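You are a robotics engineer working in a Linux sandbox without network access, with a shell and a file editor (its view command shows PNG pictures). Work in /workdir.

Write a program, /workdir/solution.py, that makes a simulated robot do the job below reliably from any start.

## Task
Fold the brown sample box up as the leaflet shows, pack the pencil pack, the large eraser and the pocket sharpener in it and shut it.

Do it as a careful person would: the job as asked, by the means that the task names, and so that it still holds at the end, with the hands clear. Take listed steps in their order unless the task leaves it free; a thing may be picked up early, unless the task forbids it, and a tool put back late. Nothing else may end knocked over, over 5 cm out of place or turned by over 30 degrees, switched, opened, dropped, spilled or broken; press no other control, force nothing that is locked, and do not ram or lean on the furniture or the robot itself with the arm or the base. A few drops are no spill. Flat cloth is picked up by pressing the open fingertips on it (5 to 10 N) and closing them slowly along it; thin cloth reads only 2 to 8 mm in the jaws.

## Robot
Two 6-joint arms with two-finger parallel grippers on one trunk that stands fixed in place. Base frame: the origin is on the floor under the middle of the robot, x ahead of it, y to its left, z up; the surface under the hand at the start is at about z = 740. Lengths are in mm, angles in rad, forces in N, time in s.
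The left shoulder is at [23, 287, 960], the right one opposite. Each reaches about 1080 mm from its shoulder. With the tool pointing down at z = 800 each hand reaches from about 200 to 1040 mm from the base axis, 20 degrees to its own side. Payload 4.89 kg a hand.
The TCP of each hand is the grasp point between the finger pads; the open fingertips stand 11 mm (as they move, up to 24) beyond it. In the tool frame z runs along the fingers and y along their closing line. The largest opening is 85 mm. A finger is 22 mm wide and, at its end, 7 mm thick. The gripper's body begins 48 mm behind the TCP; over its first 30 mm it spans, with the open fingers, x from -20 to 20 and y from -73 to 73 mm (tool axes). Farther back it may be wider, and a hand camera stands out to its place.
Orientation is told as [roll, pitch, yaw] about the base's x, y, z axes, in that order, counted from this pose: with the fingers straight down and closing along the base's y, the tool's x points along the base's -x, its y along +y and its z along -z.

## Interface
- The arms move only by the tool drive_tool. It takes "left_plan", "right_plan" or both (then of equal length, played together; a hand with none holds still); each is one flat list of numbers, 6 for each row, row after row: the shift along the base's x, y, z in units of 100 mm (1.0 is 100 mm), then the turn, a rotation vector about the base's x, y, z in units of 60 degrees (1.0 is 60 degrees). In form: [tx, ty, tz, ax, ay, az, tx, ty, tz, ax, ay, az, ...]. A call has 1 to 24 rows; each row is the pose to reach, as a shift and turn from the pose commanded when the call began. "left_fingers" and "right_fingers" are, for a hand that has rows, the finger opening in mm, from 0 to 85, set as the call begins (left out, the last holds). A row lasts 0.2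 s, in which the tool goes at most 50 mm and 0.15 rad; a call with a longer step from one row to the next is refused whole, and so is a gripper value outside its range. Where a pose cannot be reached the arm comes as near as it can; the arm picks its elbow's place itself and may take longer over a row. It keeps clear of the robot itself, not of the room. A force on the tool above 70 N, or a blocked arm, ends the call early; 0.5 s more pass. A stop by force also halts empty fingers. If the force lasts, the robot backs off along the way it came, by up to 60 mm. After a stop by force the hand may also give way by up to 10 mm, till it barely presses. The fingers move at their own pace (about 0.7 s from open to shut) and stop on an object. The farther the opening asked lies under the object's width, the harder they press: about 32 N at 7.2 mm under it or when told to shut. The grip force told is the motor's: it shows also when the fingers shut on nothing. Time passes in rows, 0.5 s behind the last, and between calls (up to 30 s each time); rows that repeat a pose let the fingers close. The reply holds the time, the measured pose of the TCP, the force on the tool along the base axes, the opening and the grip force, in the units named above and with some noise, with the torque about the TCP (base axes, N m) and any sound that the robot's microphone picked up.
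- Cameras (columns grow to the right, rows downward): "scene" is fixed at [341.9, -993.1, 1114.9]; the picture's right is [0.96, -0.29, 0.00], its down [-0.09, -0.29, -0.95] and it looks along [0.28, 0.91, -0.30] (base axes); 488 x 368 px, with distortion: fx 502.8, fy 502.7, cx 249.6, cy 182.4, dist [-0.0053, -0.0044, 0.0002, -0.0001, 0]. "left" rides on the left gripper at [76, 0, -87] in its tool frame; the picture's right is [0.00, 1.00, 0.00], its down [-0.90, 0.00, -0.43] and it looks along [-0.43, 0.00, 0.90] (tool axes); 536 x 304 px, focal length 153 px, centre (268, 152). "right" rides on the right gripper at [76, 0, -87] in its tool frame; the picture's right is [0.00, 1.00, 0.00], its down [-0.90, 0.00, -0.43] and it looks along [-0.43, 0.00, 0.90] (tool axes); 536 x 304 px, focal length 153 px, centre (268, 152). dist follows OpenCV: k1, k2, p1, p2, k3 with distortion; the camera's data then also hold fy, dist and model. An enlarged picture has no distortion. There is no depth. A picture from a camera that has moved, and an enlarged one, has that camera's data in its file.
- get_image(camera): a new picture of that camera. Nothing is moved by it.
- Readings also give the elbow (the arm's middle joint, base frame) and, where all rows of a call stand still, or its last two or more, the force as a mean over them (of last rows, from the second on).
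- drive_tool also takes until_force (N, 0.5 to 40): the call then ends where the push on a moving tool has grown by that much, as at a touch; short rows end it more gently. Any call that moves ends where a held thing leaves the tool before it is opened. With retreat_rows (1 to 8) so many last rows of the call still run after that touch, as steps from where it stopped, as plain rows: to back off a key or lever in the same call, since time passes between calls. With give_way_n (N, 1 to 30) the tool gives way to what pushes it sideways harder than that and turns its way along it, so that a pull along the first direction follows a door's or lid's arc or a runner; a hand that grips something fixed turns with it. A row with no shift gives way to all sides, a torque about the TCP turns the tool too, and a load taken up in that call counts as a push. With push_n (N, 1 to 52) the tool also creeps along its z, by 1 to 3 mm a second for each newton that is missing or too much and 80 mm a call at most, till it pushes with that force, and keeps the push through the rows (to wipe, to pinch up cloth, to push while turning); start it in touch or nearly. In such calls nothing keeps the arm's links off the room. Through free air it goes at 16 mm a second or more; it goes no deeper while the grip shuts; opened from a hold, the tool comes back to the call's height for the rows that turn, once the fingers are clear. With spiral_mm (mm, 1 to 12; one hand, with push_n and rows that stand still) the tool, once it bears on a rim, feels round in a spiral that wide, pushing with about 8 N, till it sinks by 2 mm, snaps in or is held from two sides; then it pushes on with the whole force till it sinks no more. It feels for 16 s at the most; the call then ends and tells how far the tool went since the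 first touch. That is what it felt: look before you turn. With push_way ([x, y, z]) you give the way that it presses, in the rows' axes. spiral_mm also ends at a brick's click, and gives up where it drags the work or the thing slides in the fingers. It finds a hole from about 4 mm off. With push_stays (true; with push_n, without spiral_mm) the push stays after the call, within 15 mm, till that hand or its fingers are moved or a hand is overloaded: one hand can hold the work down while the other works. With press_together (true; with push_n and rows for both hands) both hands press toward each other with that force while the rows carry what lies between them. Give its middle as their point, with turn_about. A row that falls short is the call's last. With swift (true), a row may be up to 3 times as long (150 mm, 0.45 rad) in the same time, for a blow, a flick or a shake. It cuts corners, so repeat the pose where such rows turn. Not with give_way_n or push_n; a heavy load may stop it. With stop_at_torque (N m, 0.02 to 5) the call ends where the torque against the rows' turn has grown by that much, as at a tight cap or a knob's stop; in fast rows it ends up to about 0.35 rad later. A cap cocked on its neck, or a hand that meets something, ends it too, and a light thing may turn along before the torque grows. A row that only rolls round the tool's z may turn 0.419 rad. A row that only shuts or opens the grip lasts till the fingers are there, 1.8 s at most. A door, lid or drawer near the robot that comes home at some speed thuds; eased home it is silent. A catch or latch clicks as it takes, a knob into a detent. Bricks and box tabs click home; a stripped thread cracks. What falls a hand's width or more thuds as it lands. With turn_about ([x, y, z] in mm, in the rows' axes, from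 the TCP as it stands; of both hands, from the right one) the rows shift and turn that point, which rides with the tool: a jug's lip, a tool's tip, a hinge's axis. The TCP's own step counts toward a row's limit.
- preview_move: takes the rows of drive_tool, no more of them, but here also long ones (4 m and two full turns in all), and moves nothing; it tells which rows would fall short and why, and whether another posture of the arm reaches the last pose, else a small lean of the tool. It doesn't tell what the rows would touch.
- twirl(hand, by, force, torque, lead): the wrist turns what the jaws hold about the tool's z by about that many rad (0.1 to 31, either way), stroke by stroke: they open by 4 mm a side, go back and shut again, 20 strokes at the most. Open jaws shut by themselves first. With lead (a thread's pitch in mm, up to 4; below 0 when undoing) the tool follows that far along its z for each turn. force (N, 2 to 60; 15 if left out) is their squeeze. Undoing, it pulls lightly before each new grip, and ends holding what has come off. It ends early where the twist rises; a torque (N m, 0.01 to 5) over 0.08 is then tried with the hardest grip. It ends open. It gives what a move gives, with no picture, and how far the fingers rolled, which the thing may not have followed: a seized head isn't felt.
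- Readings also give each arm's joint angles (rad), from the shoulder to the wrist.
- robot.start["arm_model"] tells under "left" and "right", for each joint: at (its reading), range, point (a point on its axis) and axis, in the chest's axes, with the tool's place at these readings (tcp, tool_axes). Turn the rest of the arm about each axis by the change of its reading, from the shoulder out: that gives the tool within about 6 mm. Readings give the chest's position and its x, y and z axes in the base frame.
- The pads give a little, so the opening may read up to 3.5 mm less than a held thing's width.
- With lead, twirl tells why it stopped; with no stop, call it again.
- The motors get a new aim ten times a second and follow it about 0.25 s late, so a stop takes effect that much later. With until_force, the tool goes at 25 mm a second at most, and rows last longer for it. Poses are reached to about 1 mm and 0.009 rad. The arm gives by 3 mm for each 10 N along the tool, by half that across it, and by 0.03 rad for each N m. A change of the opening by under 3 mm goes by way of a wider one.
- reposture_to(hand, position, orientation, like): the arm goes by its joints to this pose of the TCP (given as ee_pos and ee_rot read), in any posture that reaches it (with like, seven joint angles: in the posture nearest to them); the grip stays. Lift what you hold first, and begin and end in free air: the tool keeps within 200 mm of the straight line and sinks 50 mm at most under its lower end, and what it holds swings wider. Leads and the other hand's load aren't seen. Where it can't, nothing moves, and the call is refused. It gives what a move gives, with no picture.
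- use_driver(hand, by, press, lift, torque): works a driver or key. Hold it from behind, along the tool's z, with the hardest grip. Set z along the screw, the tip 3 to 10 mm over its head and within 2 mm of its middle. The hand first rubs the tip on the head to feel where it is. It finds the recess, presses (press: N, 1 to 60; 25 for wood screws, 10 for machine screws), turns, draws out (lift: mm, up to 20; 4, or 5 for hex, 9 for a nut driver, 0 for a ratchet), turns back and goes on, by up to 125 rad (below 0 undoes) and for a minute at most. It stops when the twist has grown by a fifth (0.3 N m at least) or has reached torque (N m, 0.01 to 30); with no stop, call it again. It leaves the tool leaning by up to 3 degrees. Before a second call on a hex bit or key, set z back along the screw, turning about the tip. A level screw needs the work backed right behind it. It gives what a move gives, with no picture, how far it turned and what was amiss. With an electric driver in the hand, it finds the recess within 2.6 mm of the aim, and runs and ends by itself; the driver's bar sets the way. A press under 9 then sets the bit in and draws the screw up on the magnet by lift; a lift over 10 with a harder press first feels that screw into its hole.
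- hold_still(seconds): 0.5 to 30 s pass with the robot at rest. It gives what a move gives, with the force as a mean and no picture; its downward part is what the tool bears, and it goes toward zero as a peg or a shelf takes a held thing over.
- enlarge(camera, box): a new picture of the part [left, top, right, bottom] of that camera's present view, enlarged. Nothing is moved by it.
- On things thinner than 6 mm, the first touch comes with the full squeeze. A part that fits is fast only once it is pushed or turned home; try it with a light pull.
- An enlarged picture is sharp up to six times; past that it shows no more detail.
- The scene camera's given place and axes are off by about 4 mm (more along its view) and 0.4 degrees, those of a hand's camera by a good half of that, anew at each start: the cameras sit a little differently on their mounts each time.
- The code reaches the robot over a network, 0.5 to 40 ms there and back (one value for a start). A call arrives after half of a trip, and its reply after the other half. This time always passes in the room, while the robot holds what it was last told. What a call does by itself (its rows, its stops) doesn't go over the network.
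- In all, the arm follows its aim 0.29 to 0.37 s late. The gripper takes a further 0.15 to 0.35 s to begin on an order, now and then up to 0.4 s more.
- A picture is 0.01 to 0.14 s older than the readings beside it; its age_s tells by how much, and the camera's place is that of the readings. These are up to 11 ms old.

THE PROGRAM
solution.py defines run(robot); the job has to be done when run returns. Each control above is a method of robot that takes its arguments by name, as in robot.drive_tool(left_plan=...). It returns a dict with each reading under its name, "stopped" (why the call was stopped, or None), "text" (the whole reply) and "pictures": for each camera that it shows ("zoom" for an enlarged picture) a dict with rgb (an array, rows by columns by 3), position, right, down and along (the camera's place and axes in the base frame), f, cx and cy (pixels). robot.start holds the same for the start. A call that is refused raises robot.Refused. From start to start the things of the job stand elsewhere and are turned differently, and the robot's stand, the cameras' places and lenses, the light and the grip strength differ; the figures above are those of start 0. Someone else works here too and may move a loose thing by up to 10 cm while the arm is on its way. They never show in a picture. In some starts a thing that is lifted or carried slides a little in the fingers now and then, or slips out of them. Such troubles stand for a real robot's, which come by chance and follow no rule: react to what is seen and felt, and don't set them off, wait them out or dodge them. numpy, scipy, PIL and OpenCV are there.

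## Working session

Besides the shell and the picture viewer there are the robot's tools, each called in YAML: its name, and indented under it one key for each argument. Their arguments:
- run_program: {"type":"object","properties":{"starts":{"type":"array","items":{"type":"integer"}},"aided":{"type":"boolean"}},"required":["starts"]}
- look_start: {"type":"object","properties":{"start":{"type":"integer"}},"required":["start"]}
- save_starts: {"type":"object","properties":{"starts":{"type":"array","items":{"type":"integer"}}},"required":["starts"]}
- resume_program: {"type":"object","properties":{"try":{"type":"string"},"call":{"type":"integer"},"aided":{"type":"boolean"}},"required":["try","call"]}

Start 0 reads:
time: 0.0
left_ee_pos: [541.2, 145.5, 998.3]
left_ee_rot: [0.0, 0.0, 0.0]
left_force: [0.1, 0.5, 0.7]
left_wrist_torque: [0.0, 0.02, 0.0]
left_grip_width: 85.3
left_grip_force: 0.1
left_joint angles: [0.274, 0.168, 0.0, 1.765, 1.932, 1.571, 0.274]
left_elbow: [127.8, 395.1, 1378.3]
right_ee_pos: [694.5, -321.6, 1010.7]
right_ee_rot: [0.0, 0.0, 0.0]
right_force: [-0.4, -0.6, -0.3]
right_wrist_torque: [-0.03, -0.02, 0.03]
right_grip_width: 85.4
right_grip_force: 0.1
right_joint angles: [-0.056, 0.361, 0.0, 1.48, 1.841, 1.571, -0.058]
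right_elbow: [209.5, -420.4, 1357.7]
chest position: [0.1, 0.2, 959.9]
chest axes: [[1.0, 0.0004, 0.0], [-0.0004, 1.0, 0.0], [0.0, 0.0, 1.0]]
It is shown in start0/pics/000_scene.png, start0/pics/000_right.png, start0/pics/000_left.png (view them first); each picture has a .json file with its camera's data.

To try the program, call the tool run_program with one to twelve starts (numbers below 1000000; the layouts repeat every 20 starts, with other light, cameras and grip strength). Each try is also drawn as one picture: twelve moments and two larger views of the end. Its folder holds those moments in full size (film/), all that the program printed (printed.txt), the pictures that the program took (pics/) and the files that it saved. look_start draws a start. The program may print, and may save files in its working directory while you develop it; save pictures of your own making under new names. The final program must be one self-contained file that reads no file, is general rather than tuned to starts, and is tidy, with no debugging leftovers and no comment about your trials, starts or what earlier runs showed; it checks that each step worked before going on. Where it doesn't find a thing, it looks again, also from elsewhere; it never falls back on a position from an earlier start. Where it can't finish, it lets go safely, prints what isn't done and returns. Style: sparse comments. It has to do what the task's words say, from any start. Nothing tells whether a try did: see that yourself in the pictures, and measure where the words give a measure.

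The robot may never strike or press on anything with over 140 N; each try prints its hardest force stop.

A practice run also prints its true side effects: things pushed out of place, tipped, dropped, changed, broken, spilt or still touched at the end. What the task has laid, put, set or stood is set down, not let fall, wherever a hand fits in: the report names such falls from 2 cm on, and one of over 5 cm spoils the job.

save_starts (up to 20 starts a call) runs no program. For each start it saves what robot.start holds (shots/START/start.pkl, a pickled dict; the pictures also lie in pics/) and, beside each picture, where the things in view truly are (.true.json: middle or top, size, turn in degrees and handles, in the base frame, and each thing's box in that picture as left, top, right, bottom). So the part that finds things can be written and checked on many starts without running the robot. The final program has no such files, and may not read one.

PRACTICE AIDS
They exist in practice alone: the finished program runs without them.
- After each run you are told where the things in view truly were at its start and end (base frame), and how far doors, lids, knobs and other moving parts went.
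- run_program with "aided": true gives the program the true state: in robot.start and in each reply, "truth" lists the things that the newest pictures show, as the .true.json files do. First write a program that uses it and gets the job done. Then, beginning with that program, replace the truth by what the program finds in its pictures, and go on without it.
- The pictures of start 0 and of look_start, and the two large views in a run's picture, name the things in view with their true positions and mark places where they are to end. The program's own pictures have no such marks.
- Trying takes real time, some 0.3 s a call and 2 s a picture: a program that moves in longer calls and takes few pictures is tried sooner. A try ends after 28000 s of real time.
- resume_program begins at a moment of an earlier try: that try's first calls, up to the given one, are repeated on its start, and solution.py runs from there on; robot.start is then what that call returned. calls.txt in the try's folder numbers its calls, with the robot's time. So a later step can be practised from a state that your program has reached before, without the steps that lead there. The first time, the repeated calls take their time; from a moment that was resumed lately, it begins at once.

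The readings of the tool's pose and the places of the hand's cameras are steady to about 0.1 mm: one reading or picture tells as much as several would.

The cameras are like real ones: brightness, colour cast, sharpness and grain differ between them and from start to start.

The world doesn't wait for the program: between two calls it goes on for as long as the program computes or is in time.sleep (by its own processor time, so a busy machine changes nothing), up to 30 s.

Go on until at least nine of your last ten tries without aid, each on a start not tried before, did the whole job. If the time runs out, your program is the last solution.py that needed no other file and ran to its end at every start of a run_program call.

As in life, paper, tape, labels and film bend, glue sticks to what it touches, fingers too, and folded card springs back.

```bash
cd /workdir && ls -laR . | head -50 && cat start0/pics/*.json && nproc && free -g && python3 -c "import sys, numpy, scipy, cv2; print(sys.version, numpy.__version__, scipy.__version__, cv2.__version__)"
```

```text
.:
total 16
drwxr-xr-x  4 agent agent 4096 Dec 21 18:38 .
drwxr-xr-x 22 root  root  4096 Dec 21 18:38 ..
drwxr-xr-x  2 agent agent 4096 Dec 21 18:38 pics
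drwxr-xr-x  3 agent agent 4096 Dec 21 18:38 start0

./pics:
total 8
drwxr-xr-x 2 agent agent 4096 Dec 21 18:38 .
drwxr-xr-x 4 agent agent 4096 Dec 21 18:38 ..

./start0:
total 12
drwxr-xr-x 3 agent agent 4096 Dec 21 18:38 .
drwxr-xr-x 4 agent agent 4096 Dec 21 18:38 ..
drwxr-xr-x 2 agent agent 4096 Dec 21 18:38 pics

./start0/pics:
total 688
drwxr-xr-x 2 agent agent   4096 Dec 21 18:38 .
drwxr-xr-x 3 agent agent   4096 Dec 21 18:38 ..
-rw-r--r-- 1 agent agent    192 Jan  1  1970 000_left.json
-rw-r--r-- 1 agent agent 224735 Jan  1  1970 000_left.png
-rw-r--r-- 1 agent agent    191 Jan  1  1970 000_right.json
-rw-r--r-- 1 agent agent 219412 Jan  1  1970 000_right.png
-rw-r--r-- 1 agent agent    275 Jan  1  1970 000_scene.json
-rw-r--r-- 1 agent agent 235179 Jan  1  1970 000_scene.png
{"position": [465.7, 145.4, 1084.9], "right": [0.0002, 1.0, -0.0012], "down": [0.902, 0.0003, 0.4319], "along": [0.4319, -0.0012, -0.902], "f": 152.6, "cx": 268.0, "cy": 152.0, "age_s": 0.045}{"position": [618.0, -321.1, 1098.6], "right": [-0.0, 1.0, -0.0011], "down": [0.902, 0.0005, 0.4317], "along": [0.4317, -0.0009, -0.902], "f": 152.6, "cx": 268.0, "cy": 152.0, "age_s": 0.047}{"position": [341.9, -993.1, 1114.9], "right": [0.9564, -0.2919, 0.0], "down": [-0.088, -0.2882, -0.9535], "along": [0.2783, 0.912, -0.3014], "f": 502.8, "cx": 249.6, "cy": 182.4, "fy": 502.7, "dist": [-0.0053, -0.0044, 0.0002, -0.0001, 0], "model": "radial", "age_s": 0.038}2
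               total        used        free      shared  buff/cache   available
Mem:               3           0           3           0           0           3
Swap:              0           0           0
3.13.15 (main, Aug  5 2026, 12:25:43) [GCC 15.3.0] 2.3.5 1.16.1 4.12.0
```

View /workdir/start0/pics/000_scene.png

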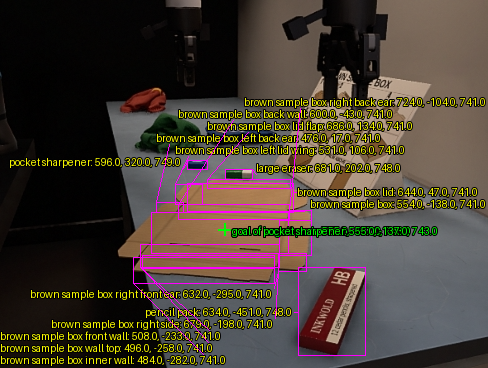

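View /workdir/start0/pics/000_right.png

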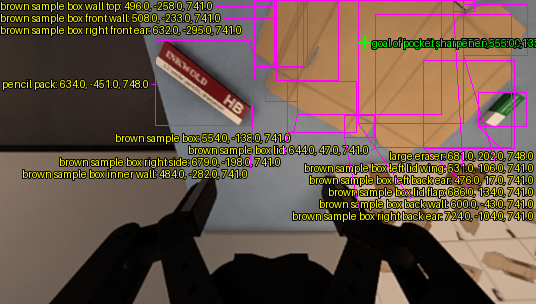

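View /workdir/start0/pics/000_left.png

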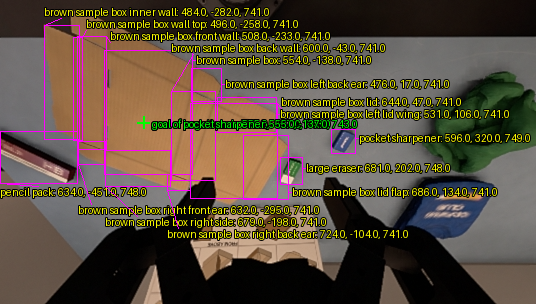

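save_starts:
  starts: [0,1,2,3,4,5,6,7,8,9,10,11,12,13,14,15,16,17,18,19]

```text
shots/0: start.pkl, pics/000_scene.true.json, pics/000_right.true.json, pics/000_left.true.json
shots/1: start.pkl, pics/000_scene.true.json, pics/000_right.true.json, pics/000_left.true.json
shots/2: start.pkl, pics/000_scene.true.json, pics/000_right.true.json, pics/000_left.true.json
shots/3: start.pkl, pics/000_scene.true.json, pics/000_right.true.json, pics/000_left.true.json
shots/4: start.pkl, pics/000_scene.true.json, pics/000_right.true.json, pics/000_left.true.json
shots/5: start.pkl, pics/000_scene.true.json, pics/000_right.true.json, pics/000_left.true.json
shots/6: start.pkl, pics/000_scene.true.json, pics/000_right.true.json, pics/000_left.true.json
shots/7: start.pkl, pics/000_scene.true.json, pics/000_right.true.json, pics/000_left.true.json
shots/8: start.pkl, pics/000_scene.true.json, pics/000_right.true.json, pics/000_left.true.json
shots/9: start.pkl, pics/000_scene.true.json, pics/000_right.true.json, pics/000_left.true.json
shots/10: start.pkl, pics/000_scene.true.json, pics/000_right.true.json, pics/000_left.true.json
shots/11: start.pkl, pics/000_scene.true.json, pics/000_right.true.json, pics/000_left.true.json
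shots/12: start.pkl, pics/000_scene.true.json, pics/000_right.true.json, pics/000_left.true.json
shots/13: start.pkl, pics/000_scene.true.json, pics/000_right.true.json, pics/000_left.true.json
shots/14: start.pkl, pics/000_scene.true.json, pics/000_right.true.json, pics/000_left.true.json
shots/15: start.pkl, pics/000_scene.true.json, pics/000_right.true.json, pics/000_left.true.json
shots/16: start.pkl, pics/000_scene.true.json, pics/000_right.true.json, pics/000_left.true.json
shots/17: start.pkl, pics/000_scene.true.json, pics/000_right.true.json, pics/000_left.true.json
shots/18: start.pkl, pics/000_scene.true.json, pics/000_right.true.json, pics/000_left.true.json
shots/19: start.pkl, pics/000_scene.true.json, pics/000_right.true.json, pics/000_left.true.json
```

```bash
cd /workdir && ls shots/0 shots/0/pics && python3 -c "
import pickle, json
s=pickle.load(open('shots/0/start.pkl','rb'))
for k,v in s.items():
    if k=='pictures':
        for c,p in v.items(): print(c,{a:(b if a!='rgb' else b.shape) for a,b in p.items()})
    else: print(k, repr(v))
"; cat shots/0/pics/000_scene.true.json; echo; cat shots/0/pics/000_left.true.json
```

```text
shots/0:
pics
start.pkl

shots/0/pics:
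000_left.json
000_left.png
000_left.true.json
000_right.json
000_right.png
000_right.true.json
000_scene.json
000_scene.png
000_scene.true.json
stopped None
text 'time: 0.0\nleft_ee_pos: [541.2, 145.5, 998.3]\nleft_ee_rot: [0.0, 0.0, 0.0]\nleft_force: [0.1, 0.5, 0.7]\nleft_wrist_torque: [0.0, 0.02, 0.0]\nleft_grip_width: 85.3\nleft_grip_force: 0.1\nleft_joint angles: [0.274, 0.168, 0.0, 1.765, 1.932, 1.571, 0.274]\nleft_elbow: [127.8, 395.1, 1378.3]\nright_ee_pos: [694.5, -321.6, 1010.7]\nright_ee_rot: [0.0, 0.0, 0.0]\nright_force: [-0.4, -0.6, -0.3]\nright_wrist_torque: [-0.03, -0.02, 0.03]\nright_grip_width: 85.4\nright_grip_force: 0.1\nright_joint angles: [-0.056, 0.361, 0.0, 1.48, 1.841, 1.571, -0.058]\nright_elbow: [209.5, -420.4, 1357.7]\nchest position: [0.1, 0.2, 959.9]\nchest axes: [[1.0, 0.0004, 0.0], [-0.0004, 1.0, 0.0], [0.0, 0.0, 1.0]]'
time 0.0
left_ee_pos [541.2, 145.5, 998.3]
left_ee_rot [0.0, 0.0, 0.0]
left_force [0.1, 0.5, 0.7]
left_wrist_torque [0.0, 0.02, 0.0]
left_grip_width 85.3
left_grip_force 0.1
left_joint angles [0.274, 0.168, 0.0, 1.765, 1.932, 1.571, 0.274]
left_elbow [127.8, 395.1, 1378.3]
right_ee_pos [694.5, -321.6, 1010.7]
right_ee_rot [0.0, 0.0, 0.0]
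right_force [-0.4, -0.6, -0.3]
right_wrist_torque [-0.03, -0.02, 0.03]
right_grip_width 85.4
right_grip_force 0.1
right_joint angles [-0.056, 0.361, 0.0, 1.48, 1.841, 1.571, -0.058]
right_elbow [209.5, -420.4, 1357.7]
chest position [0.1, 0.2, 959.9]
chest axes [[1.0, 0.0004, 0.0], [-0.0004, 1.0, 0.0], [0.0, 0.0, 1.0]]
scene {'position': array([ 341.9, -993.1, 1114.9]), 'right': array([ 0.9564, -0.2919,  0.    ]), 'down': array([-0.088 , -0.2882, -0.9535]), 'along': array([ 0.2783,  0.912 , -0.3014]), 'f': 502.8, 'cx': 249.6, 'cy': 182.4, 'fy': 502.7, 'dist': array([-0.0053, -0.0044,  0.0002, -0.0001,  0.    ]), 'model': 'radial', 'age_s': 0.038, 'rgb': (368, 488, 3)}
right {'position': array([ 618. , -321.1, 1098.6]), 'right': array([-0.    ,  1.    , -0.0011]), 'down': array([9.020e-01, 5.000e-04, 4.317e-01]), 'along': array([ 4.317e-01, -9.000e-04, -9.020e-01]), 'f': 152.6, 'cx': 268.0, 'cy': 152.0, 'age_s': 0.047, 'rgb': (304, 536, 3)}
left {'position': array([ 465.7,  145.4, 1084.9]), 'right': array([ 2.0e-04,  1.0e+00, -1.2e-03]), 'down': array([9.020e-01, 3.000e-04, 4.319e-01]), 'along': array([ 0.4319, -0.0012, -0.902 ]), 'f': 152.6, 'cx': 268.0, 'cy': 152.0, 'age_s': 0.045, 'rgb': (304, 536, 3)}
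arm_model {'left': {'at': [0.27419, 0.1679, 0.0, 1.76383, 1.9319, 1.57062, 0.27454], 'range': [[-2.96706, 2.96706], [-1.65806, 1.95477], [0.0, 0.0], [0.03491, 2.86234], [-1.15192, 4.76475], [-2.96706, 2.96706], [-3.05433, 3.05433]], 'point': [[60.0, 420.0, 0.0], [22.6, 287.2, 0.0], [22.6, 287.2, 0.0], [126.5, 394.0, 419.0], [479.5, 294.7, 280.6], [445.1, 172.5, 280.6], [541.4, 145.4, 180.6]], 'axis': [[0.0, 0.0, -1.0], [0.2707, 0.9627, 0.0], [0.0, 0.0, 0.0], [0.2707, 0.9627, 0.0], [-0.2707, -0.9627, 0.0], [0.9627, -0.2707, 0.0001], [-0.0001, 0.0001, 1.0]], 'slides': [False, False, False, False, False, False, False], 'tcp': [541.4, 145.4, 38.5], 'tool_axes': [[-1.0, -0.0004, -0.0001], [-0.0004, 1.0, -0.0001], [0.0001, -0.0001, -1.0]]}, 'right': {'at': [-0.05672, 0.36076, 0.0, 1.48074, 1.84167, 1.57097, -0.05707], 'range': [[-2.96706, 2.96706], [-1.65806, 1.95477], [0.0, 0.0], [0.03491, 2.86234], [-1.15192, 4.76475], [-2.96706, 2.96706], [-3.05433, 3.05433]], 'point': [[60.0, -420.0, 0.0], [67.8, -282.2, 0.0], [67.8, -282.2, 0.0], [210.2, -421.5, 397.6], [587.3, -442.9, 292.8], [594.5, -316.1, 292.8], [694.4, -321.8, 192.8]], 'axis': [[0.0, 0.0, 1.0], [0.0566, 0.9984, 0.0], [0.0, 0.0, 0.0], [0.0566, 0.9984, 0.0], [-0.0566, -0.9984, 0.0], [-0.9984, 0.0566, -0.0002], [0.0002, -0.0002, -1.0]], 'slides': [False, False, False, False, False, False, False], 'tcp': [694.4, -321.8, 50.8], 'tool_axes': [[-1.0, -0.0004, -0.0002], [-0.0004, 1.0, -0.0002], [0.0002, -0.0002, -1.0]]}}
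{"time_s": 0.0, "things": [{"name": "brown sample box", "centre": [554.0, -138.0, 741.0], "size": [228.0, 163.0, 3.0], "yaw": -26.0, "tilt": 0, "foot_top_z": [740.0, 743.0], "box": [151, 212, 288, 253]}, {"name": "pencil pack", "centre": [634.0, -451.0, 748.0], "size": [195.0, 47.0, 17.0], "yaw": 51.0, "tilt": 0, "foot_top_z": [740.0, 757.0], "box": [298, 267, 365, 355]}, {"name": "brown sample box inside", "top": [555.0, -137.0, 743.0], "size": [201.0, 126.0], "yaw": -26.0}, {"name": "large eraser", "centre": [681.0, 202.0, 748.0], "size": [68.0, 31.0, 17.0], "yaw": 160.0, "tilt": 0, "foot_top_z": [740.0, 757.0], "box": [225, 169, 252, 179]}, {"name": "pocket sharpener", "centre": [596.0, 320.0, 749.0], "size": [48.0, 32.0, 18.0], "yaw": -20.0, "tilt": 0, "foot_top_z": [740.0, 758.0], "box": [187, 160, 207, 169]}, {"name": "brown sample box left lid wing", "centre": [531.0, 106.0, 741.0], "handles": [[523.0, 122.0, 741.0]], "moves": "turns", "axis": [0.44, 0.9, 0.0], "pivot": [546.0, 95.0, 741.0], "now": 0.0, "shut_open": [90.0, 0.0], "box": [175, 184, 202, 204]}, {"name": "brown sample box right front ear", "centre": [632.0, -295.0, 741.0], "handles": [[618.0, -314.0, 741.0]], "moves": "turns", "axis": [-0.9, 0.44, 0.0], "pivot": [645.0, -269.0, 741.0], "now": -0.0, "shut_open": [90.0, 0.0], "box": [278, 253, 306, 271]}, {"name": "brown sample box lid", "centre": [644.0, 47.0, 741.0], "moves": "turns", "axis": [0.9, -0.44, 0.0], "pivot": [611.0, -21.0, 741.0], "now": 0.0, "shut_open": [90.0, 0.0], "box": [187, 183, 293, 211]}, {"name": "brown sample box left back ear", "centre": [476.0, 17.0, 741.0], "handles": [[494.0, 31.0, 741.0]], "moves": "turns", "axis": [0.9, -0.44, 0.0], "pivot": [464.0, -7.0, 741.0], "now": 0.0, "shut_open": [90.0, 0.0], "box": [156, 202, 183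, 212]}, {"name": "brown sample box lid flap", "centre": [686.0, 134.0, 741.0], "handles": [[692.0, 145.0, 741.0]], "moves": "turns", "axis": [0.9, -0.44, 0.0], "pivot": [678.0, 116.0, 741.0], "now": 0.0, "shut_open": [90.0, 0.0], "box": [207, 179, 290, 188]}, {"name": "brown sample box right side", "centre": [679.0, -198.0, 741.0], "moves": "turns", "axis": [-0.44, -0.9, 0.0], "pivot": [657.0, -188.0, 741.0], "now": 0.0, "shut_open": [90.0, 0.0], "box": [279, 220, 311, 255]}, {"name": "brown sample box back wall", "centre": [600.0, -43.0, 741.0], "moves": "turns", "axis": [0.9, -0.44, 0.0], "pivot": [590.0, -65.0, 741.0], "now": -0.0, "shut_open": [90.0, 0.0], "box": [178, 204, 289, 219]}, {"name": "brown sample box front wall", "centre": [508.0, -233.0, 741.0], "moves": "turns", "axis": [-0.9, 0.44, 0.0], "pivot": [519.0, -211.0, 741.0], "now": -0.0, "shut_open": [90.0, 0.0], "box": [140, 244, 279, 267]}, {"name": "brown sample box wall top", "centre": [496.0, -258.0, 741.0], "moves": "turns", "axis": [-0.9, 0.44, 0.0], "pivot": [498.0, -255.0, 741.0], "now": -0.0, "shut_open": [90.0, 0.0], "box": [142, 255, 274, 268]}, {"name": "brown sample box inner wall", "centre": [484.0, -282.0, 741.0], "handles": [[478.0, -296.0, 741.0]], "moves": "turns", "axis": [-0.9, 0.44, 0.0], "pivot": [495.0, -261.0, 741.0], "now": -0.0, "shut_open": [90.0, 0.0], "box": [133, 257, 274, 283]}, {"name": "brown sample box right back ear", "centre": [724.0, -104.0, 741.0], "handles": [[730.0, -83.0, 741.0]], "moves": "turns", "axis": [0.9, -0.44, 0.0], "pivot": [713.0, -128.0, 741.0], "now": 0.0, "shut_open": [90.0, 0.0], "box": [289, 210, 311, 220]}]}
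{"time_s": 0.0, "things": [{"name": "brown sample box", "centre": [554.0, -138.0, 741.0], "size": [228.0, 163.0, 3.0], "yaw": -26.0, "tilt": 0, "foot_top_z": [740.0, 743.0], "box": [104, 50, 192, 174]}, {"name": "pencil pack", "centre": [634.0, -451.0, 748.0], "size": [195.0, 47.0, 17.0], "yaw": 51.0, "tilt": 0, "foot_top_z": [740.0, 757.0], "box": [0, 131, 77, 183]}, {"name": "brown sample box inside", "top": [555.0, -137.0, 743.0], "size": [201.0, 126.0], "yaw": -26.0}, {"name": "large eraser", "centre": [681.0, 202.0, 748.0], "size": [68.0, 31.0, 17.0], "yaw": 160.0, "tilt": 0, "foot_top_z": [740.0, 757.0], "box": [280, 157, 302, 184]}, {"name": "pocket sharpener", "centre": [596.0, 320.0, 749.0], "size": [48.0, 32.0, 18.0], "yaw": -20.0, "tilt": 0, "foot_top_z": [740.0, 758.0], "box": [331, 129, 355, 153]}, {"name": "brown sample box left lid wing", "centre": [531.0, 106.0, 741.0], "handles": [[523.0, 122.0, 741.0]], "moves": "turns", "axis": [0.44, 0.9, 0.0], "pivot": [546.0, 95.0, 741.0], "now": 0.0, "shut_open": [90.0, 0.0], "box": [217, 97, 276, 132]}, {"name": "brown sample box right front ear", "centre": [632.0, -295.0, 741.0], "handles": [[618.0, -314.0, 741.0]], "moves": "turns", "axis": [-0.9, 0.44, 0.0], "pivot": [645.0, -269.0, 741.0], "now": -0.0, "shut_open": [90.0, 0.0], "box": [78, 141, 105, 164]}, {"name": "brown sample box lid", "centre": [644.0, 47.0, 741.0], "moves": "turns", "axis": [0.9, -0.44, 0.0], "pivot": [611.0, -21.0, 741.0], "now": 0.0, "shut_open": [90.0, 0.0], "box": [190, 103, 277, 198]}, {"name": "brown sample box left back ear", "centre": [476.0, 17.0, 741.0], "handles": [[494.0, 31.0, 741.0]], "moves": "turns", "axis": [0.9, -0.44, 0.0], "pivot": [464.0, -7.0, 741.0], "now": 0.0, "shut_open": [90.0, 0.0], "box": [191, 68, 221, 101]},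 {"name": "brown sample box lid flap", "centre": [686.0, 134.0, 741.0], "handles": [[692.0, 145.0, 741.0]], "moves": "turns", "axis": [0.9, -0.44, 0.0], "pivot": [678.0, 116.0, 741.0], "now": 0.0, "shut_open": [90.0, 0.0], "box": [243, 135, 288, 199]}, {"name": "brown sample box right side", "centre": [679.0, -198.0, 741.0], "moves": "turns", "axis": [-0.44, -0.9, 0.0], "pivot": [657.0, -188.0, 741.0], "now": 0.0, "shut_open": [90.0, 0.0], "box": [105, 150, 170, 186]}, {"name": "brown sample box back wall", "centre": [600.0, -43.0, 741.0], "moves": "turns", "axis": [0.9, -0.44, 0.0], "pivot": [590.0, -65.0, 741.0], "now": -0.0, "shut_open": [90.0, 0.0], "box": [171, 91, 215, 180]}, {"name": "brown sample box front wall", "centre": [508.0, -233.0, 741.0], "moves": "turns", "axis": [-0.9, 0.44, 0.0], "pivot": [519.0, -211.0, 741.0], "now": -0.0, "shut_open": [90.0, 0.0], "box": [77, 36, 106, 149]}, {"name": "brown sample box wall top", "centre": [496.0, -258.0, 741.0], "moves": "turns", "axis": [-0.9, 0.44, 0.0], "pivot": [498.0, -255.0, 741.0], "now": -0.0, "shut_open": [90.0, 0.0], "box": [73, 37, 82, 140]}, {"name": "brown sample box inner wall", "centre": [484.0, -282.0, 741.0], "handles": [[478.0, -296.0, 741.0]], "moves": "turns", "axis": [-0.9, 0.44, 0.0], "pivot": [495.0, -261.0, 741.0], "now": -0.0, "shut_open": [90.0, 0.0], "box": [44, 25, 79, 139]}, {"name": "brown sample box right back ear", "centre": [724.0, -104.0, 741.0], "handles": [[730.0, -83.0, 741.0]], "moves": "turns", "axis": [0.9, -0.44, 0.0], "pivot": [713.0, -128.0, 741.0], "now": 0.0, "shut_open": [90.0, 0.0], "box": [167, 174, 190, 190]}]}
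```

```bash
cd /workdir && mkdir -p dev view && cat > dev/summ.py <<'E'
import pickle, json, numpy as np, glob
from PIL import Image
for i in range(20):
    s=pickle.load(open(f'shots/{i}/start.pkl','rb'))
    th={}
    for c in ['scene','left','right']:
        for t in json.load(open(f'shots/{i}/pics/000_{c}.true.json'))['things']:
            th[t['name']]=t
    print(i, 'L',s['left_ee_pos'],'R',s['right_ee_pos'],'chest',s['chest position'], s['chest axes'][0], 'scene',s['pictures']['scene']['position'], {c:p['rgb'].shape for c,p in s['pictures'].items()})
    for n,t in th.items():
        if 'size' in t: print('    ',n,t.get('centre',t.get('top')),t['size'],t['yaw'])
    print('    ',[n.replace('brown sample box','') for n,t in th.items() if 'size' not in t])
E
python3 dev/summ.py
python3 - <<'E'
import pickle
from PIL import Image
import numpy as np
ims=[]
for i in range(20):
    s=pickle.load(open(f'/workdir/shots/{i}/start.pkl','rb'))
    ims.append(Image.fromarray(s['pictures']['scene']['rgb']).resize((488,368)))
for k in range(2):
    W=Image.new('RGB',(488*4,368*3))
    for j,im in enumerate(ims[k*10:k*10+10]):
        W.paste(im,((j%4)*488,(j//4)*368))
    W.save(f'/workdir/view/scenes{k}.png')
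E
```

```text
0 L [541.2, 145.5, 998.3] R [694.5, -321.6, 1010.7] chest [0.1, 0.2, 959.9] [1.0, 0.0004, 0.0] scene [ 341.9 -993.1 1114.9] {'scene': (368, 488, 3), 'right': (304, 536, 3), 'left': (304, 536, 3)}
     brown sample box [554.0, -138.0, 741.0] [228.0, 163.0, 3.0] -26.0
     pencil pack [634.0, -451.0, 748.0] [195.0, 47.0, 17.0] 51.0
     brown sample box inside [555.0, -137.0, 743.0] [201.0, 126.0] -26.0
     large eraser [681.0, 202.0, 748.0] [68.0, 31.0, 17.0] 160.0
     pocket sharpener [596.0, 320.0, 749.0] [48.0, 32.0, 18.0] -20.0
     [' left lid wing', ' right front ear', ' lid', ' left back ear', ' lid flap', ' right side', ' back wall', ' front wall', ' wall top', ' inner wall', ' right back ear']
1 L [625.7, 201.8, 1024.1] R [644.7, -312.6, 1001.2] chest [-0.1, -0.1, 960.1] [1.0, 0.0004, 0.0] scene [ 184.7 -423.3 1618.4] {'scene': (368, 488, 3), 'right': (304, 536, 3), 'left': (304, 536, 3)}
     brown sample box [626.0, -71.0, 741.0] [228.0, 163.0, 3.0] 24.0
     pencil pack [685.0, -405.0, 748.0] [195.0, 47.0, 17.0] -9.0
     brown sample box inside [625.0, -69.0, 743.0] [201.0, 126.0] 24.0
     large eraser [755.0, 338.0, 748.0] [68.0, 31.0, 17.0] 166.0
     pocket sharpener [607.0, 298.0, 749.0] [48.0, 32.0, 18.0] -49.0
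     [' inner wall', ' right lid wing', ' wall top', ' left front ear', ' front wall', ' lid', ' lid flap', ' right back ear', ' back wall', ' left side', ' right front ear']
2 L [729.2, 280.5, 974.1] R [660.8, -222.2, 1067.8] chest [0.0, 0.1, 960.0] [1.0, 0.0, 0.0] scene [ 555.8 -853.  1386.1] {'scene': (368, 488, 3), 'right': (304, 536, 3), 'left': (304, 536, 3)}
     brown sample box [649.0, -95.0, 741.0] [228.0, 163.0, 3.0] 15.0
     pencil pack [735.0, -382.0, 748.0] [195.0, 47.0, 17.0] -60.0
     brown sample box inside [648.0, -93.0, 743.0] [201.0, 126.0] 15.0
     large eraser [714.0, 289.0, 748.0] [68.0, 31.0, 17.0] -96.0
     pocket sharpener [889.0, 319.0, 749.0] [48.0, 32.0, 18.0] -155.0
     [' right lid wing', ' lid flap', ' lid', ' wall top', ' front wall', ' inner wall', ' right back ear', ' left front ear', ' right front ear', ' left side', ' back wall']
3 L [488.8, 514.6, 1046.7] R [560.3, 26.0, 1023.4] chest [0.0, 0.0, 960.0] [1.0, 0.0, 0.0] scene [ 158.4 -631.1 1525.5] {'scene': (368, 488, 3), 'right': (304, 536, 3), 'left': (304, 536, 3)}
     brown sample box [484.0, 117.0, 741.0] [228.0, 163.0, 3.0] -1.0
     pencil pack [521.0, -281.0, 748.0] [195.0, 47.0, 17.0] -64.0
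     brown sample box inside [484.0, 118.0, 743.0] [201.0, 126.0] -1.0
     large eraser [353.0, 507.0, 748.0] [68.0, 31.0, 17.0] -98.0
     pocket sharpener [422.0, 539.0, 749.0] [48.0, 32.0, 18.0] 161.0
     leaflet [790.0, 59.0, 873.0] [420.0, 193.0, 265.0] -93.0
     [' right front ear', ' front wall', ' wall top', ' inner wall', ' right side', ' lid flap', ' right back ear', ' back wall', ' left front ear', 'green t-shirt']
4 L [619.8, 166.3, 1050.0] R [618.3, -240.0, 1003.9] chest [0.1, -0.1, 960.0] [1.0, 0.0, 0.0] scene [  -51.7 -1231.3  1932.5] {'scene': (368, 488, 3), 'right': (304, 536, 3), 'left': (304, 536, 3)}
     brown sample box [650.0, -115.0, 741.0] [228.0, 163.0, 3.0] 36.0
     pencil pack [646.0, -436.0, 748.0] [195.0, 47.0, 17.0] -131.0
     brown sample box inside [649.0, -113.0, 743.0] [201.0, 126.0] 36.0
     large eraser [559.0, 291.0, 748.0] [68.0, 31.0, 17.0] -149.0
     pocket sharpener [851.0, 256.0, 749.0] [48.0, 32.0, 18.0] -124.0
     [' left front ear', ' left side', ' front wall', ' wall top', ' inner wall', ' right lid wing', ' left back ear', ' back wall', ' right back ear', ' lid', ' lid flap']
5 L [648.5, 187.2, 1009.1] R [659.5, -282.8, 1068.1] chest [-0.1, 0.0, 960.1] [1.0, 0.0, 0.0] scene [ 298.1  -83.6 1830.9] {'scene': (368, 488, 3), 'right': (304, 536, 3), 'left': (304, 536, 3)}
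     brown sample box [582.0, -106.0, 741.0] [228.0, 163.0, 3.0] -2.0
     pencil pack [663.0, -465.0, 748.0] [195.0, 47.0, 17.0] 130.0
     brown sample box inside [582.0, -104.0, 743.0] [201.0, 126.0] -2.0
     large eraser [676.0, 293.0, 748.0] [68.0, 31.0, 17.0] -175.0
     pocket sharpener [885.0, 298.0, 749.0] [48.0, 32.0, 18.0] 27.0
     [' lid flap', ' lid', ' right lid wing', ' back wall', ' left lid wing', ' inner wall', ' right back ear', ' right front ear', ' wall top', ' front wall', ' right side']
6 L [505.6, 386.9, 1038.4] R [555.2, -76.6, 1023.0] chest [-0.1, 0.1, 960.1] [1.0, 0.0, 0.0] scene [ 212.9  -91.7 1771.1] {'scene': (368, 488, 3), 'right': (304, 536, 3), 'left': (304, 536, 3)}
     brown sample box [465.0, 18.0, 741.0] [228.0, 163.0, 3.0] -13.0
     pencil pack [594.0, -262.0, 748.0] [195.0, 47.0, 17.0] 8.0
     brown sample box inside [465.0, 19.0, 743.0] [201.0, 126.0] -13.0
     large eraser [379.0, 391.0, 748.0] [68.0, 31.0, 17.0] 76.0
     pocket sharpener [645.0, 411.0, 749.0] [48.0, 32.0, 18.0] -29.0
     [' right front ear', ' right side', ' front wall', ' lid flap', ' wall top', ' inner wall', ' right back ear', ' lid', ' left lid wing', ' back wall', ' left front ear']
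7 L [691.0, 244.9, 972.6] R [636.8, -244.8, 988.1] chest [0.1, -0.2, 960.1] [1.0, 0.0, 0.0] scene [ 110.6  910.4 2123.5] {'scene': (368, 488, 3), 'right': (304, 536, 3), 'left': (304, 536, 3)}
     brown sample box [725.0, -123.0, 741.0] [228.0, 163.0, 3.0] 5.0
     pencil pack [653.0, -441.0, 748.0] [195.0, 47.0, 17.0] 50.0
     brown sample box inside [725.0, -121.0, 743.0] [201.0, 126.0] 5.0
     large eraser [688.0, 312.0, 748.0] [68.0, 31.0, 17.0] -36.0
     pocket sharpener [793.0, 320.0, 749.0] [48.0, 32.0, 18.0] -4.0
     [' lid flap', ' left front ear', ' front wall', ' wall top', ' inner wall', ' left side', ' lid', ' left lid wing', ' right lid wing', ' left back ear', ' right front ear']
8 L [524.5, 198.0, 999.3] R [616.8, -313.0, 1041.9] chest [-0.1, 0.1, 960.1] [1.0, 0.0004, 0.0] scene [ 208.5  -56.5 1804.9] {'scene': (368, 488, 3), 'right': (304, 536, 3), 'left': (304, 536, 3)}
     brown sample box [493.0, -74.0, 741.0] [228.0, 163.0, 3.0] -4.0
     pencil pack [582.0, -442.0, 748.0] [195.0, 47.0, 17.0] -177.0
     brown sample box inside [494.0, -72.0, 743.0] [201.0, 126.0] -4.0
     large eraser [358.0, 270.0, 748.0] [68.0, 31.0, 17.0] -50.0
     pocket sharpener [532.0, 366.0, 749.0] [48.0, 32.0, 18.0] 10.0
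     [' lid flap', ' lid', ' right lid wing', ' left lid wing', ' back wall', ' right front ear', ' right back ear', ' inner wall', ' left back ear', ' wall top', ' front wall']
9 L [549.8, 109.3, 1069.9] R [600.3, -445.1, 998.3] chest [0.0, 0.0, 960.0] [1.0, 0.0, 0.0] scene [ 104.5 -822.5 1373.9] {'scene': (368, 488, 3), 'right': (304, 536, 3), 'left': (304, 536, 3)}
     brown sample box [595.0, -208.0, 741.0] [228.0, 163.0, 3.0] 22.0
     pencil pack [619.0, -516.0, 748.0] [195.0, 47.0, 17.0] 125.0
     brown sample box inside [594.0, -207.0, 743.0] [201.0, 126.0] 22.0
     large eraser [505.0, 227.0, 748.0] [68.0, 31.0, 17.0] 0.0
     pocket sharpener [672.0, 182.0, 749.0] [48.0, 32.0, 18.0] -167.0
     [' inner wall', ' wall top', ' left front ear', ' front wall', ' lid flap', ' left side', ' right lid wing', ' lid', ' right front ear', ' right back ear', ' back wall']
10 L [529.4, 184.4, 1054.0] R [686.8, -352.3, 1022.4] chest [0.1, 0.0, 960.0] [1.0, 0.0004, 0.0] scene [  158.5 -1189.   1634.6] {'scene': (368, 488, 3), 'right': (304, 536, 3), 'left': (304, 536, 3)}
     brown sample box [598.0, -125.0, 741.0] [228.0, 163.0, 3.0] -5.0
     pencil pack [710.0, -486.0, 748.0] [195.0, 47.0, 17.0] 62.0
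     brown sample box inside [599.0, -123.0, 743.0] [201.0, 126.0] -5.0
     large eraser [752.0, 233.0, 748.0] [68.0, 31.0, 17.0] 129.0
     pocket sharpener [474.0, 263.0, 749.0] [48.0, 32.0, 18.0] -106.0
     [' right front ear', ' inner wall', ' wall top', ' front wall', ' left lid wing', ' lid flap', ' lid', ' right side', ' left back ear', ' back wall', ' left front ear']
11 L [521.6, 205.3, 1074.8] R [591.1, -179.8, 1014.0] chest [-0.1, 0.0, 960.0] [1.0, 0.0004, 0.0] scene [ 247.4  620.9 1455.3] {'scene': (368, 488, 3), 'right': (304, 536, 3), 'left': (304, 536, 3)}
     brown sample box [705.0, -56.0, 741.0] [228.0, 163.0, 3.0] 22.0
     pencil pack [699.0, -368.0, 748.0] [195.0, 47.0, 17.0] -169.0
     brown sample box inside [705.0, -54.0, 743.0] [201.0, 126.0] 22.0
     large eraser [552.0, 289.0, 748.0] [68.0, 31.0, 17.0] -175.0
     pocket sharpener [647.0, 370.0, 749.0] [48.0, 32.0, 18.0] 93.0
     [' left front ear', ' left side', ' front wall', ' wall top', ' inner wall', ' left back ear', ' lid flap', ' left lid wing', ' lid', ' back wall', ' right front ear']
12 L [510.3, 231.8, 1056.8] R [530.8, -180.2, 1057.3] chest [0.1, 0.0, 960.0] [1.0, 0.0, 0.0] scene [-127.1 -808.1 2266.4] {'scene': (368, 488, 3), 'right': (304, 536, 3), 'left': (304, 536, 3)}
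     brown sample box [591.0, -71.0, 741.0] [228.0, 163.0, 3.0] 10.0
     pencil pack [818.0, -377.0, 748.0] [195.0, 47.0, 17.0] 23.0
     brown sample box inside [591.0, -69.0, 743.0] [201.0, 126.0] 10.0
     large eraser [792.0, 254.0, 748.0] [68.0, 31.0, 17.0] -87.0
     pocket sharpener [571.0, 343.0, 749.0] [48.0, 32.0, 18.0] 102.0
     [' lid flap', ' left front ear', ' front wall', ' wall top', ' inner wall', ' lid', ' left side', ' left lid wing', ' right lid wing', ' back wall', ' left back ear']
13 L [527.2, 189.9, 1023.4] R [532.5, -276.1, 1034.7] chest [0.1, 0.1, 960.1] [1.0, 0.0, 0.0] scene [-105.9  762.7 2204.4] {'scene': (368, 488, 3), 'right': (304, 536, 3), 'left': (304, 536, 3)}
     brown sample box [591.0, -110.0, 741.0] [228.0, 163.0, 3.0] -3.0
     pencil pack [549.0, -446.0, 748.0] [195.0, 47.0, 17.0] -71.0
     brown sample box inside [591.0, -109.0, 743.0] [201.0, 126.0] -3.0
     large eraser [765.0, 337.0, 748.0] [68.0, 31.0, 17.0] 19.0
     pocket sharpener [823.0, 262.0, 749.0] [48.0, 32.0, 18.0] 12.0
     [' lid flap', ' inner wall', ' left lid wing', ' wall top', ' front wall', ' lid', ' left front ear', ' left back ear', ' back wall', ' left side', ' right front ear']
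14 L [666.0, 262.2, 982.1] R [609.9, -177.8, 1013.2] chest [-0.1, 0.1, 960.0] [1.0, 0.0004, 0.0] scene [ 133.4 -663.2 1475.6] {'scene': (368, 488, 3), 'right': (304, 536, 3), 'left': (304, 536, 3)}
     brown sample box [605.0, -81.0, 741.0] [228.0, 163.0, 3.0] -4.0
     pencil pack [791.0, -378.0, 748.0] [195.0, 47.0, 17.0] 56.0
     brown sample box inside [605.0, -80.0, 743.0] [201.0, 126.0] -4.0
     large eraser [654.0, 331.0, 748.0] [68.0, 31.0, 17.0] 150.0
     pocket sharpener [718.0, 409.0, 749.0] [48.0, 32.0, 18.0] -174.0
     [' lid flap', ' front wall', ' wall top', ' inner wall', ' lid', ' right lid wing', ' right front ear', ' left front ear', ' right side', ' left lid wing', ' left side']
15 L [552.6, 507.5, 1056.7] R [547.6, -120.0, 1073.1] chest [-0.2, -0.1, 959.9] [1.0, 0.0, 0.0] scene [ -268.1 -1093.1  1840.1] {'scene': (368, 488, 3), 'right': (304, 536, 3), 'left': (304, 536, 3)}
     brown sample box [581.0, 89.0, 741.0] [228.0, 163.0, 3.0] -15.0
     pencil pack [575.0, -313.0, 748.0] [195.0, 47.0, 17.0] 36.0
     brown sample box inside [581.0, 91.0, 743.0] [201.0, 126.0] -15.0
     large eraser [436.0, 435.0, 748.0] [68.0, 31.0, 17.0] -168.0
     pocket sharpener [650.0, 533.0, 749.0] [48.0, 32.0, 18.0] 177.0
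     [' inner wall', ' wall top', ' front wall', ' lid flap', ' right front ear', ' left lid wing', 'green t-shirt', ' left front ear', ' lid', ' right side', ' left side']
16 L [583.7, 190.3, 1010.9] R [599.8, -256.1, 1059.2] chest [-0.2, -0.3, 960.0] [1.0, 0.0, 0.0] scene [ 296.  -807.3 1445.4] {'scene': (368, 488, 3), 'right': (304, 536, 3), 'left': (304, 536, 3)}
     brown sample box [591.0, -147.0, 741.0] [228.0, 163.0, 3.0] 11.0
     pencil pack [669.0, -435.0, 748.0] [195.0, 47.0, 17.0] -102.0
     brown sample box inside [591.0, -145.0, 743.0] [201.0, 126.0] 11.0
     large eraser [559.0, 276.0, 748.0] [68.0, 31.0, 17.0] 126.0
     pocket sharpener [661.0, 259.0, 749.0] [48.0, 32.0, 18.0] -175.0
     [' lid flap', ' lid', ' right lid wing', ' front wall', ' wall top', ' inner wall', ' left front ear', ' left lid wing', ' right front ear', ' back wall', ' left side']
17 L [533.5, 299.0, 1052.9] R [628.2, -209.3, 1041.0] chest [0.2, 0.1, 960.1] [1.0, 0.0, 0.0] scene [ 286.5 -709.7 1425.8] {'scene': (368, 488, 3), 'right': (304, 536, 3), 'left': (304, 536, 3)}
     brown sample box [562.0, 1.0, 741.0] [228.0, 163.0, 3.0] -8.0
     pencil pack [548.0, -368.0, 748.0] [195.0, 47.0, 17.0] -6.0
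     brown sample box inside [562.0, 2.0, 743.0] [201.0, 126.0] -8.0
     large eraser [387.0, 268.0, 748.0] [68.0, 31.0, 17.0] -108.0
     pocket sharpener [708.0, 373.0, 749.0] [48.0, 32.0, 18.0] -161.0
     [' inner wall', ' right front ear', ' lid flap', ' wall top', ' front wall', ' left lid wing', ' lid', ' right side', ' back wall', ' left back ear', ' right lid wing']
18 L [587.8, 303.4, 1074.3] R [528.9, -185.7, 999.4] chest [-0.1, -0.2, 959.9] [1.0, 0.0, 0.0] scene [ -83.6 -920.2 2241.6] {'scene': (368, 488, 3), 'right': (304, 536, 3), 'left': (304, 536, 3)}
     brown sample box [609.0, -36.0, 741.0] [228.0, 163.0, 3.0] 20.0
     pencil pack [692.0, -385.0, 748.0] [195.0, 47.0, 17.0] 153.0
     brown sample box inside [608.0, -35.0, 743.0] [201.0, 126.0] 20.0
     large eraser [728.0, 267.0, 748.0] [68.0, 31.0, 17.0] 71.0
     pocket sharpener [494.0, 348.0, 749.0] [48.0, 32.0, 18.0] -141.0
     [' left front ear', ' left side', ' front wall', ' wall top', ' inner wall', ' left back ear', ' lid flap', ' right lid wing', ' back wall', ' lid', ' right front ear']
19 L [658.4, 271.5, 1013.3] R [536.2, -163.1, 1061.0] chest [0.0, -0.1, 960.0] [1.0, 0.0, 0.0] scene [ 247.2  430.3 1664.1] {'scene': (368, 488, 3), 'right': (304, 536, 3), 'left': (304, 536, 3)}
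     brown sample box [713.0, -54.0, 741.0] [228.0, 163.0, 3.0] 5.0
     pencil pack [704.0, -328.0, 748.0] [195.0, 47.0, 17.0] 7.0
     brown sample box inside [713.0, -53.0, 743.0] [201.0, 126.0] 5.0
     large eraser [802.0, 428.0, 748.0] [68.0, 31.0, 17.0] 7.0
     pocket sharpener [576.0, 322.0, 749.0] [48.0, 32.0, 18.0] -148.0
     [' lid flap', ' lid', ' left lid wing', ' left front ear', ' right lid wing', ' left side', ' back wall', ' front wall', ' left back ear', ' wall top', ' inner wall']
```

View /workdir/view/scenes0.png

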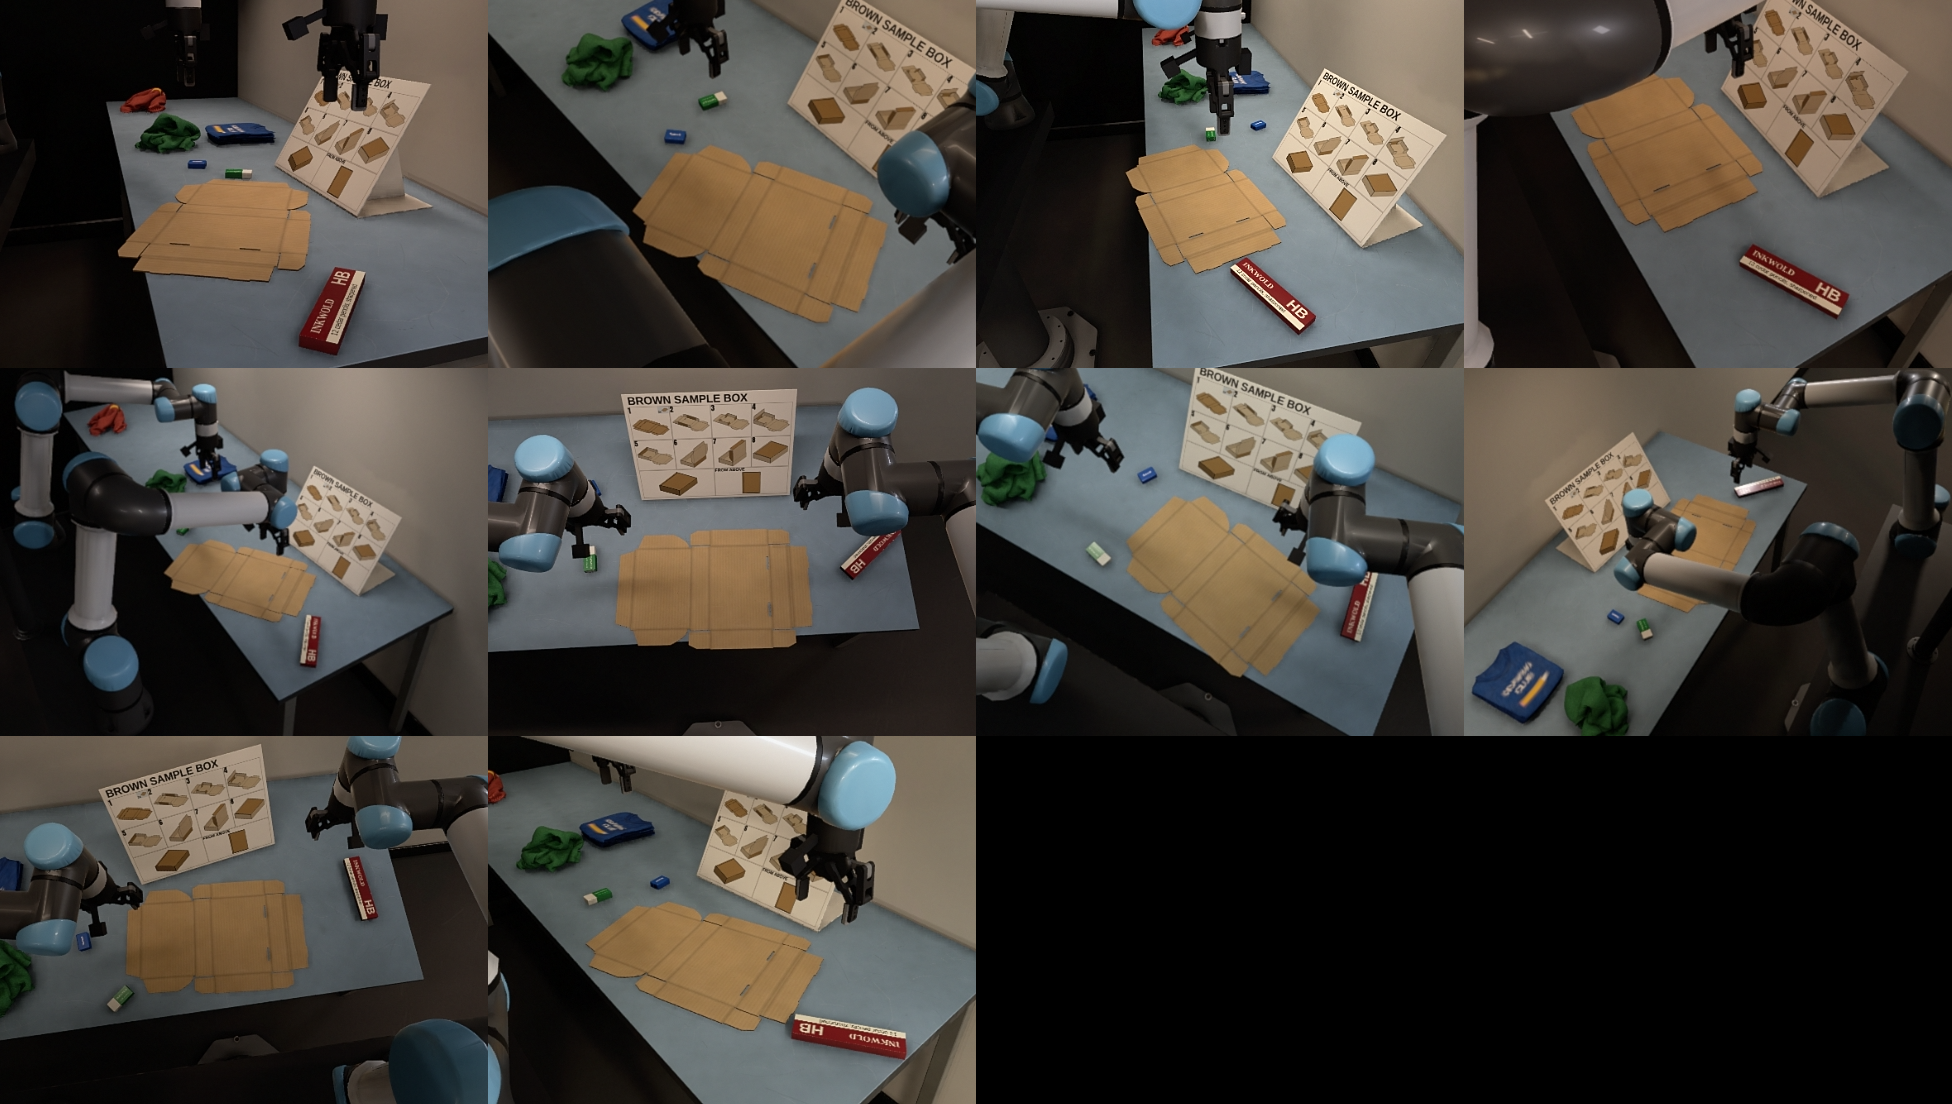

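```bash
cd /workdir && cat > solution.py <<'E'
import numpy as np
def run(robot):
    print({k:v for k,v in robot.start.items() if k not in ('pictures','arm_model','text','truth')})
    for t in robot.start.get('truth',[]): print(t)
    r=robot.enlarge(camera='scene', box=[125,10,320,140])
    print(r['text'], {k:(v if k!='rgb' else v.shape) for k,v in r['pictures']['zoom'].items()})
    for b in ([130,35,215,100],[175,35,260,100],[225,30,310,95],[135,65,220,130],[220,65,305,130],[120,150,330,290]):
        r=robot.enlarge(camera='scene', box=b)
    r=robot.get_image(camera='left')
    print(r.keys())
    print(dir(robot))
E
```

```text
(no output)
```

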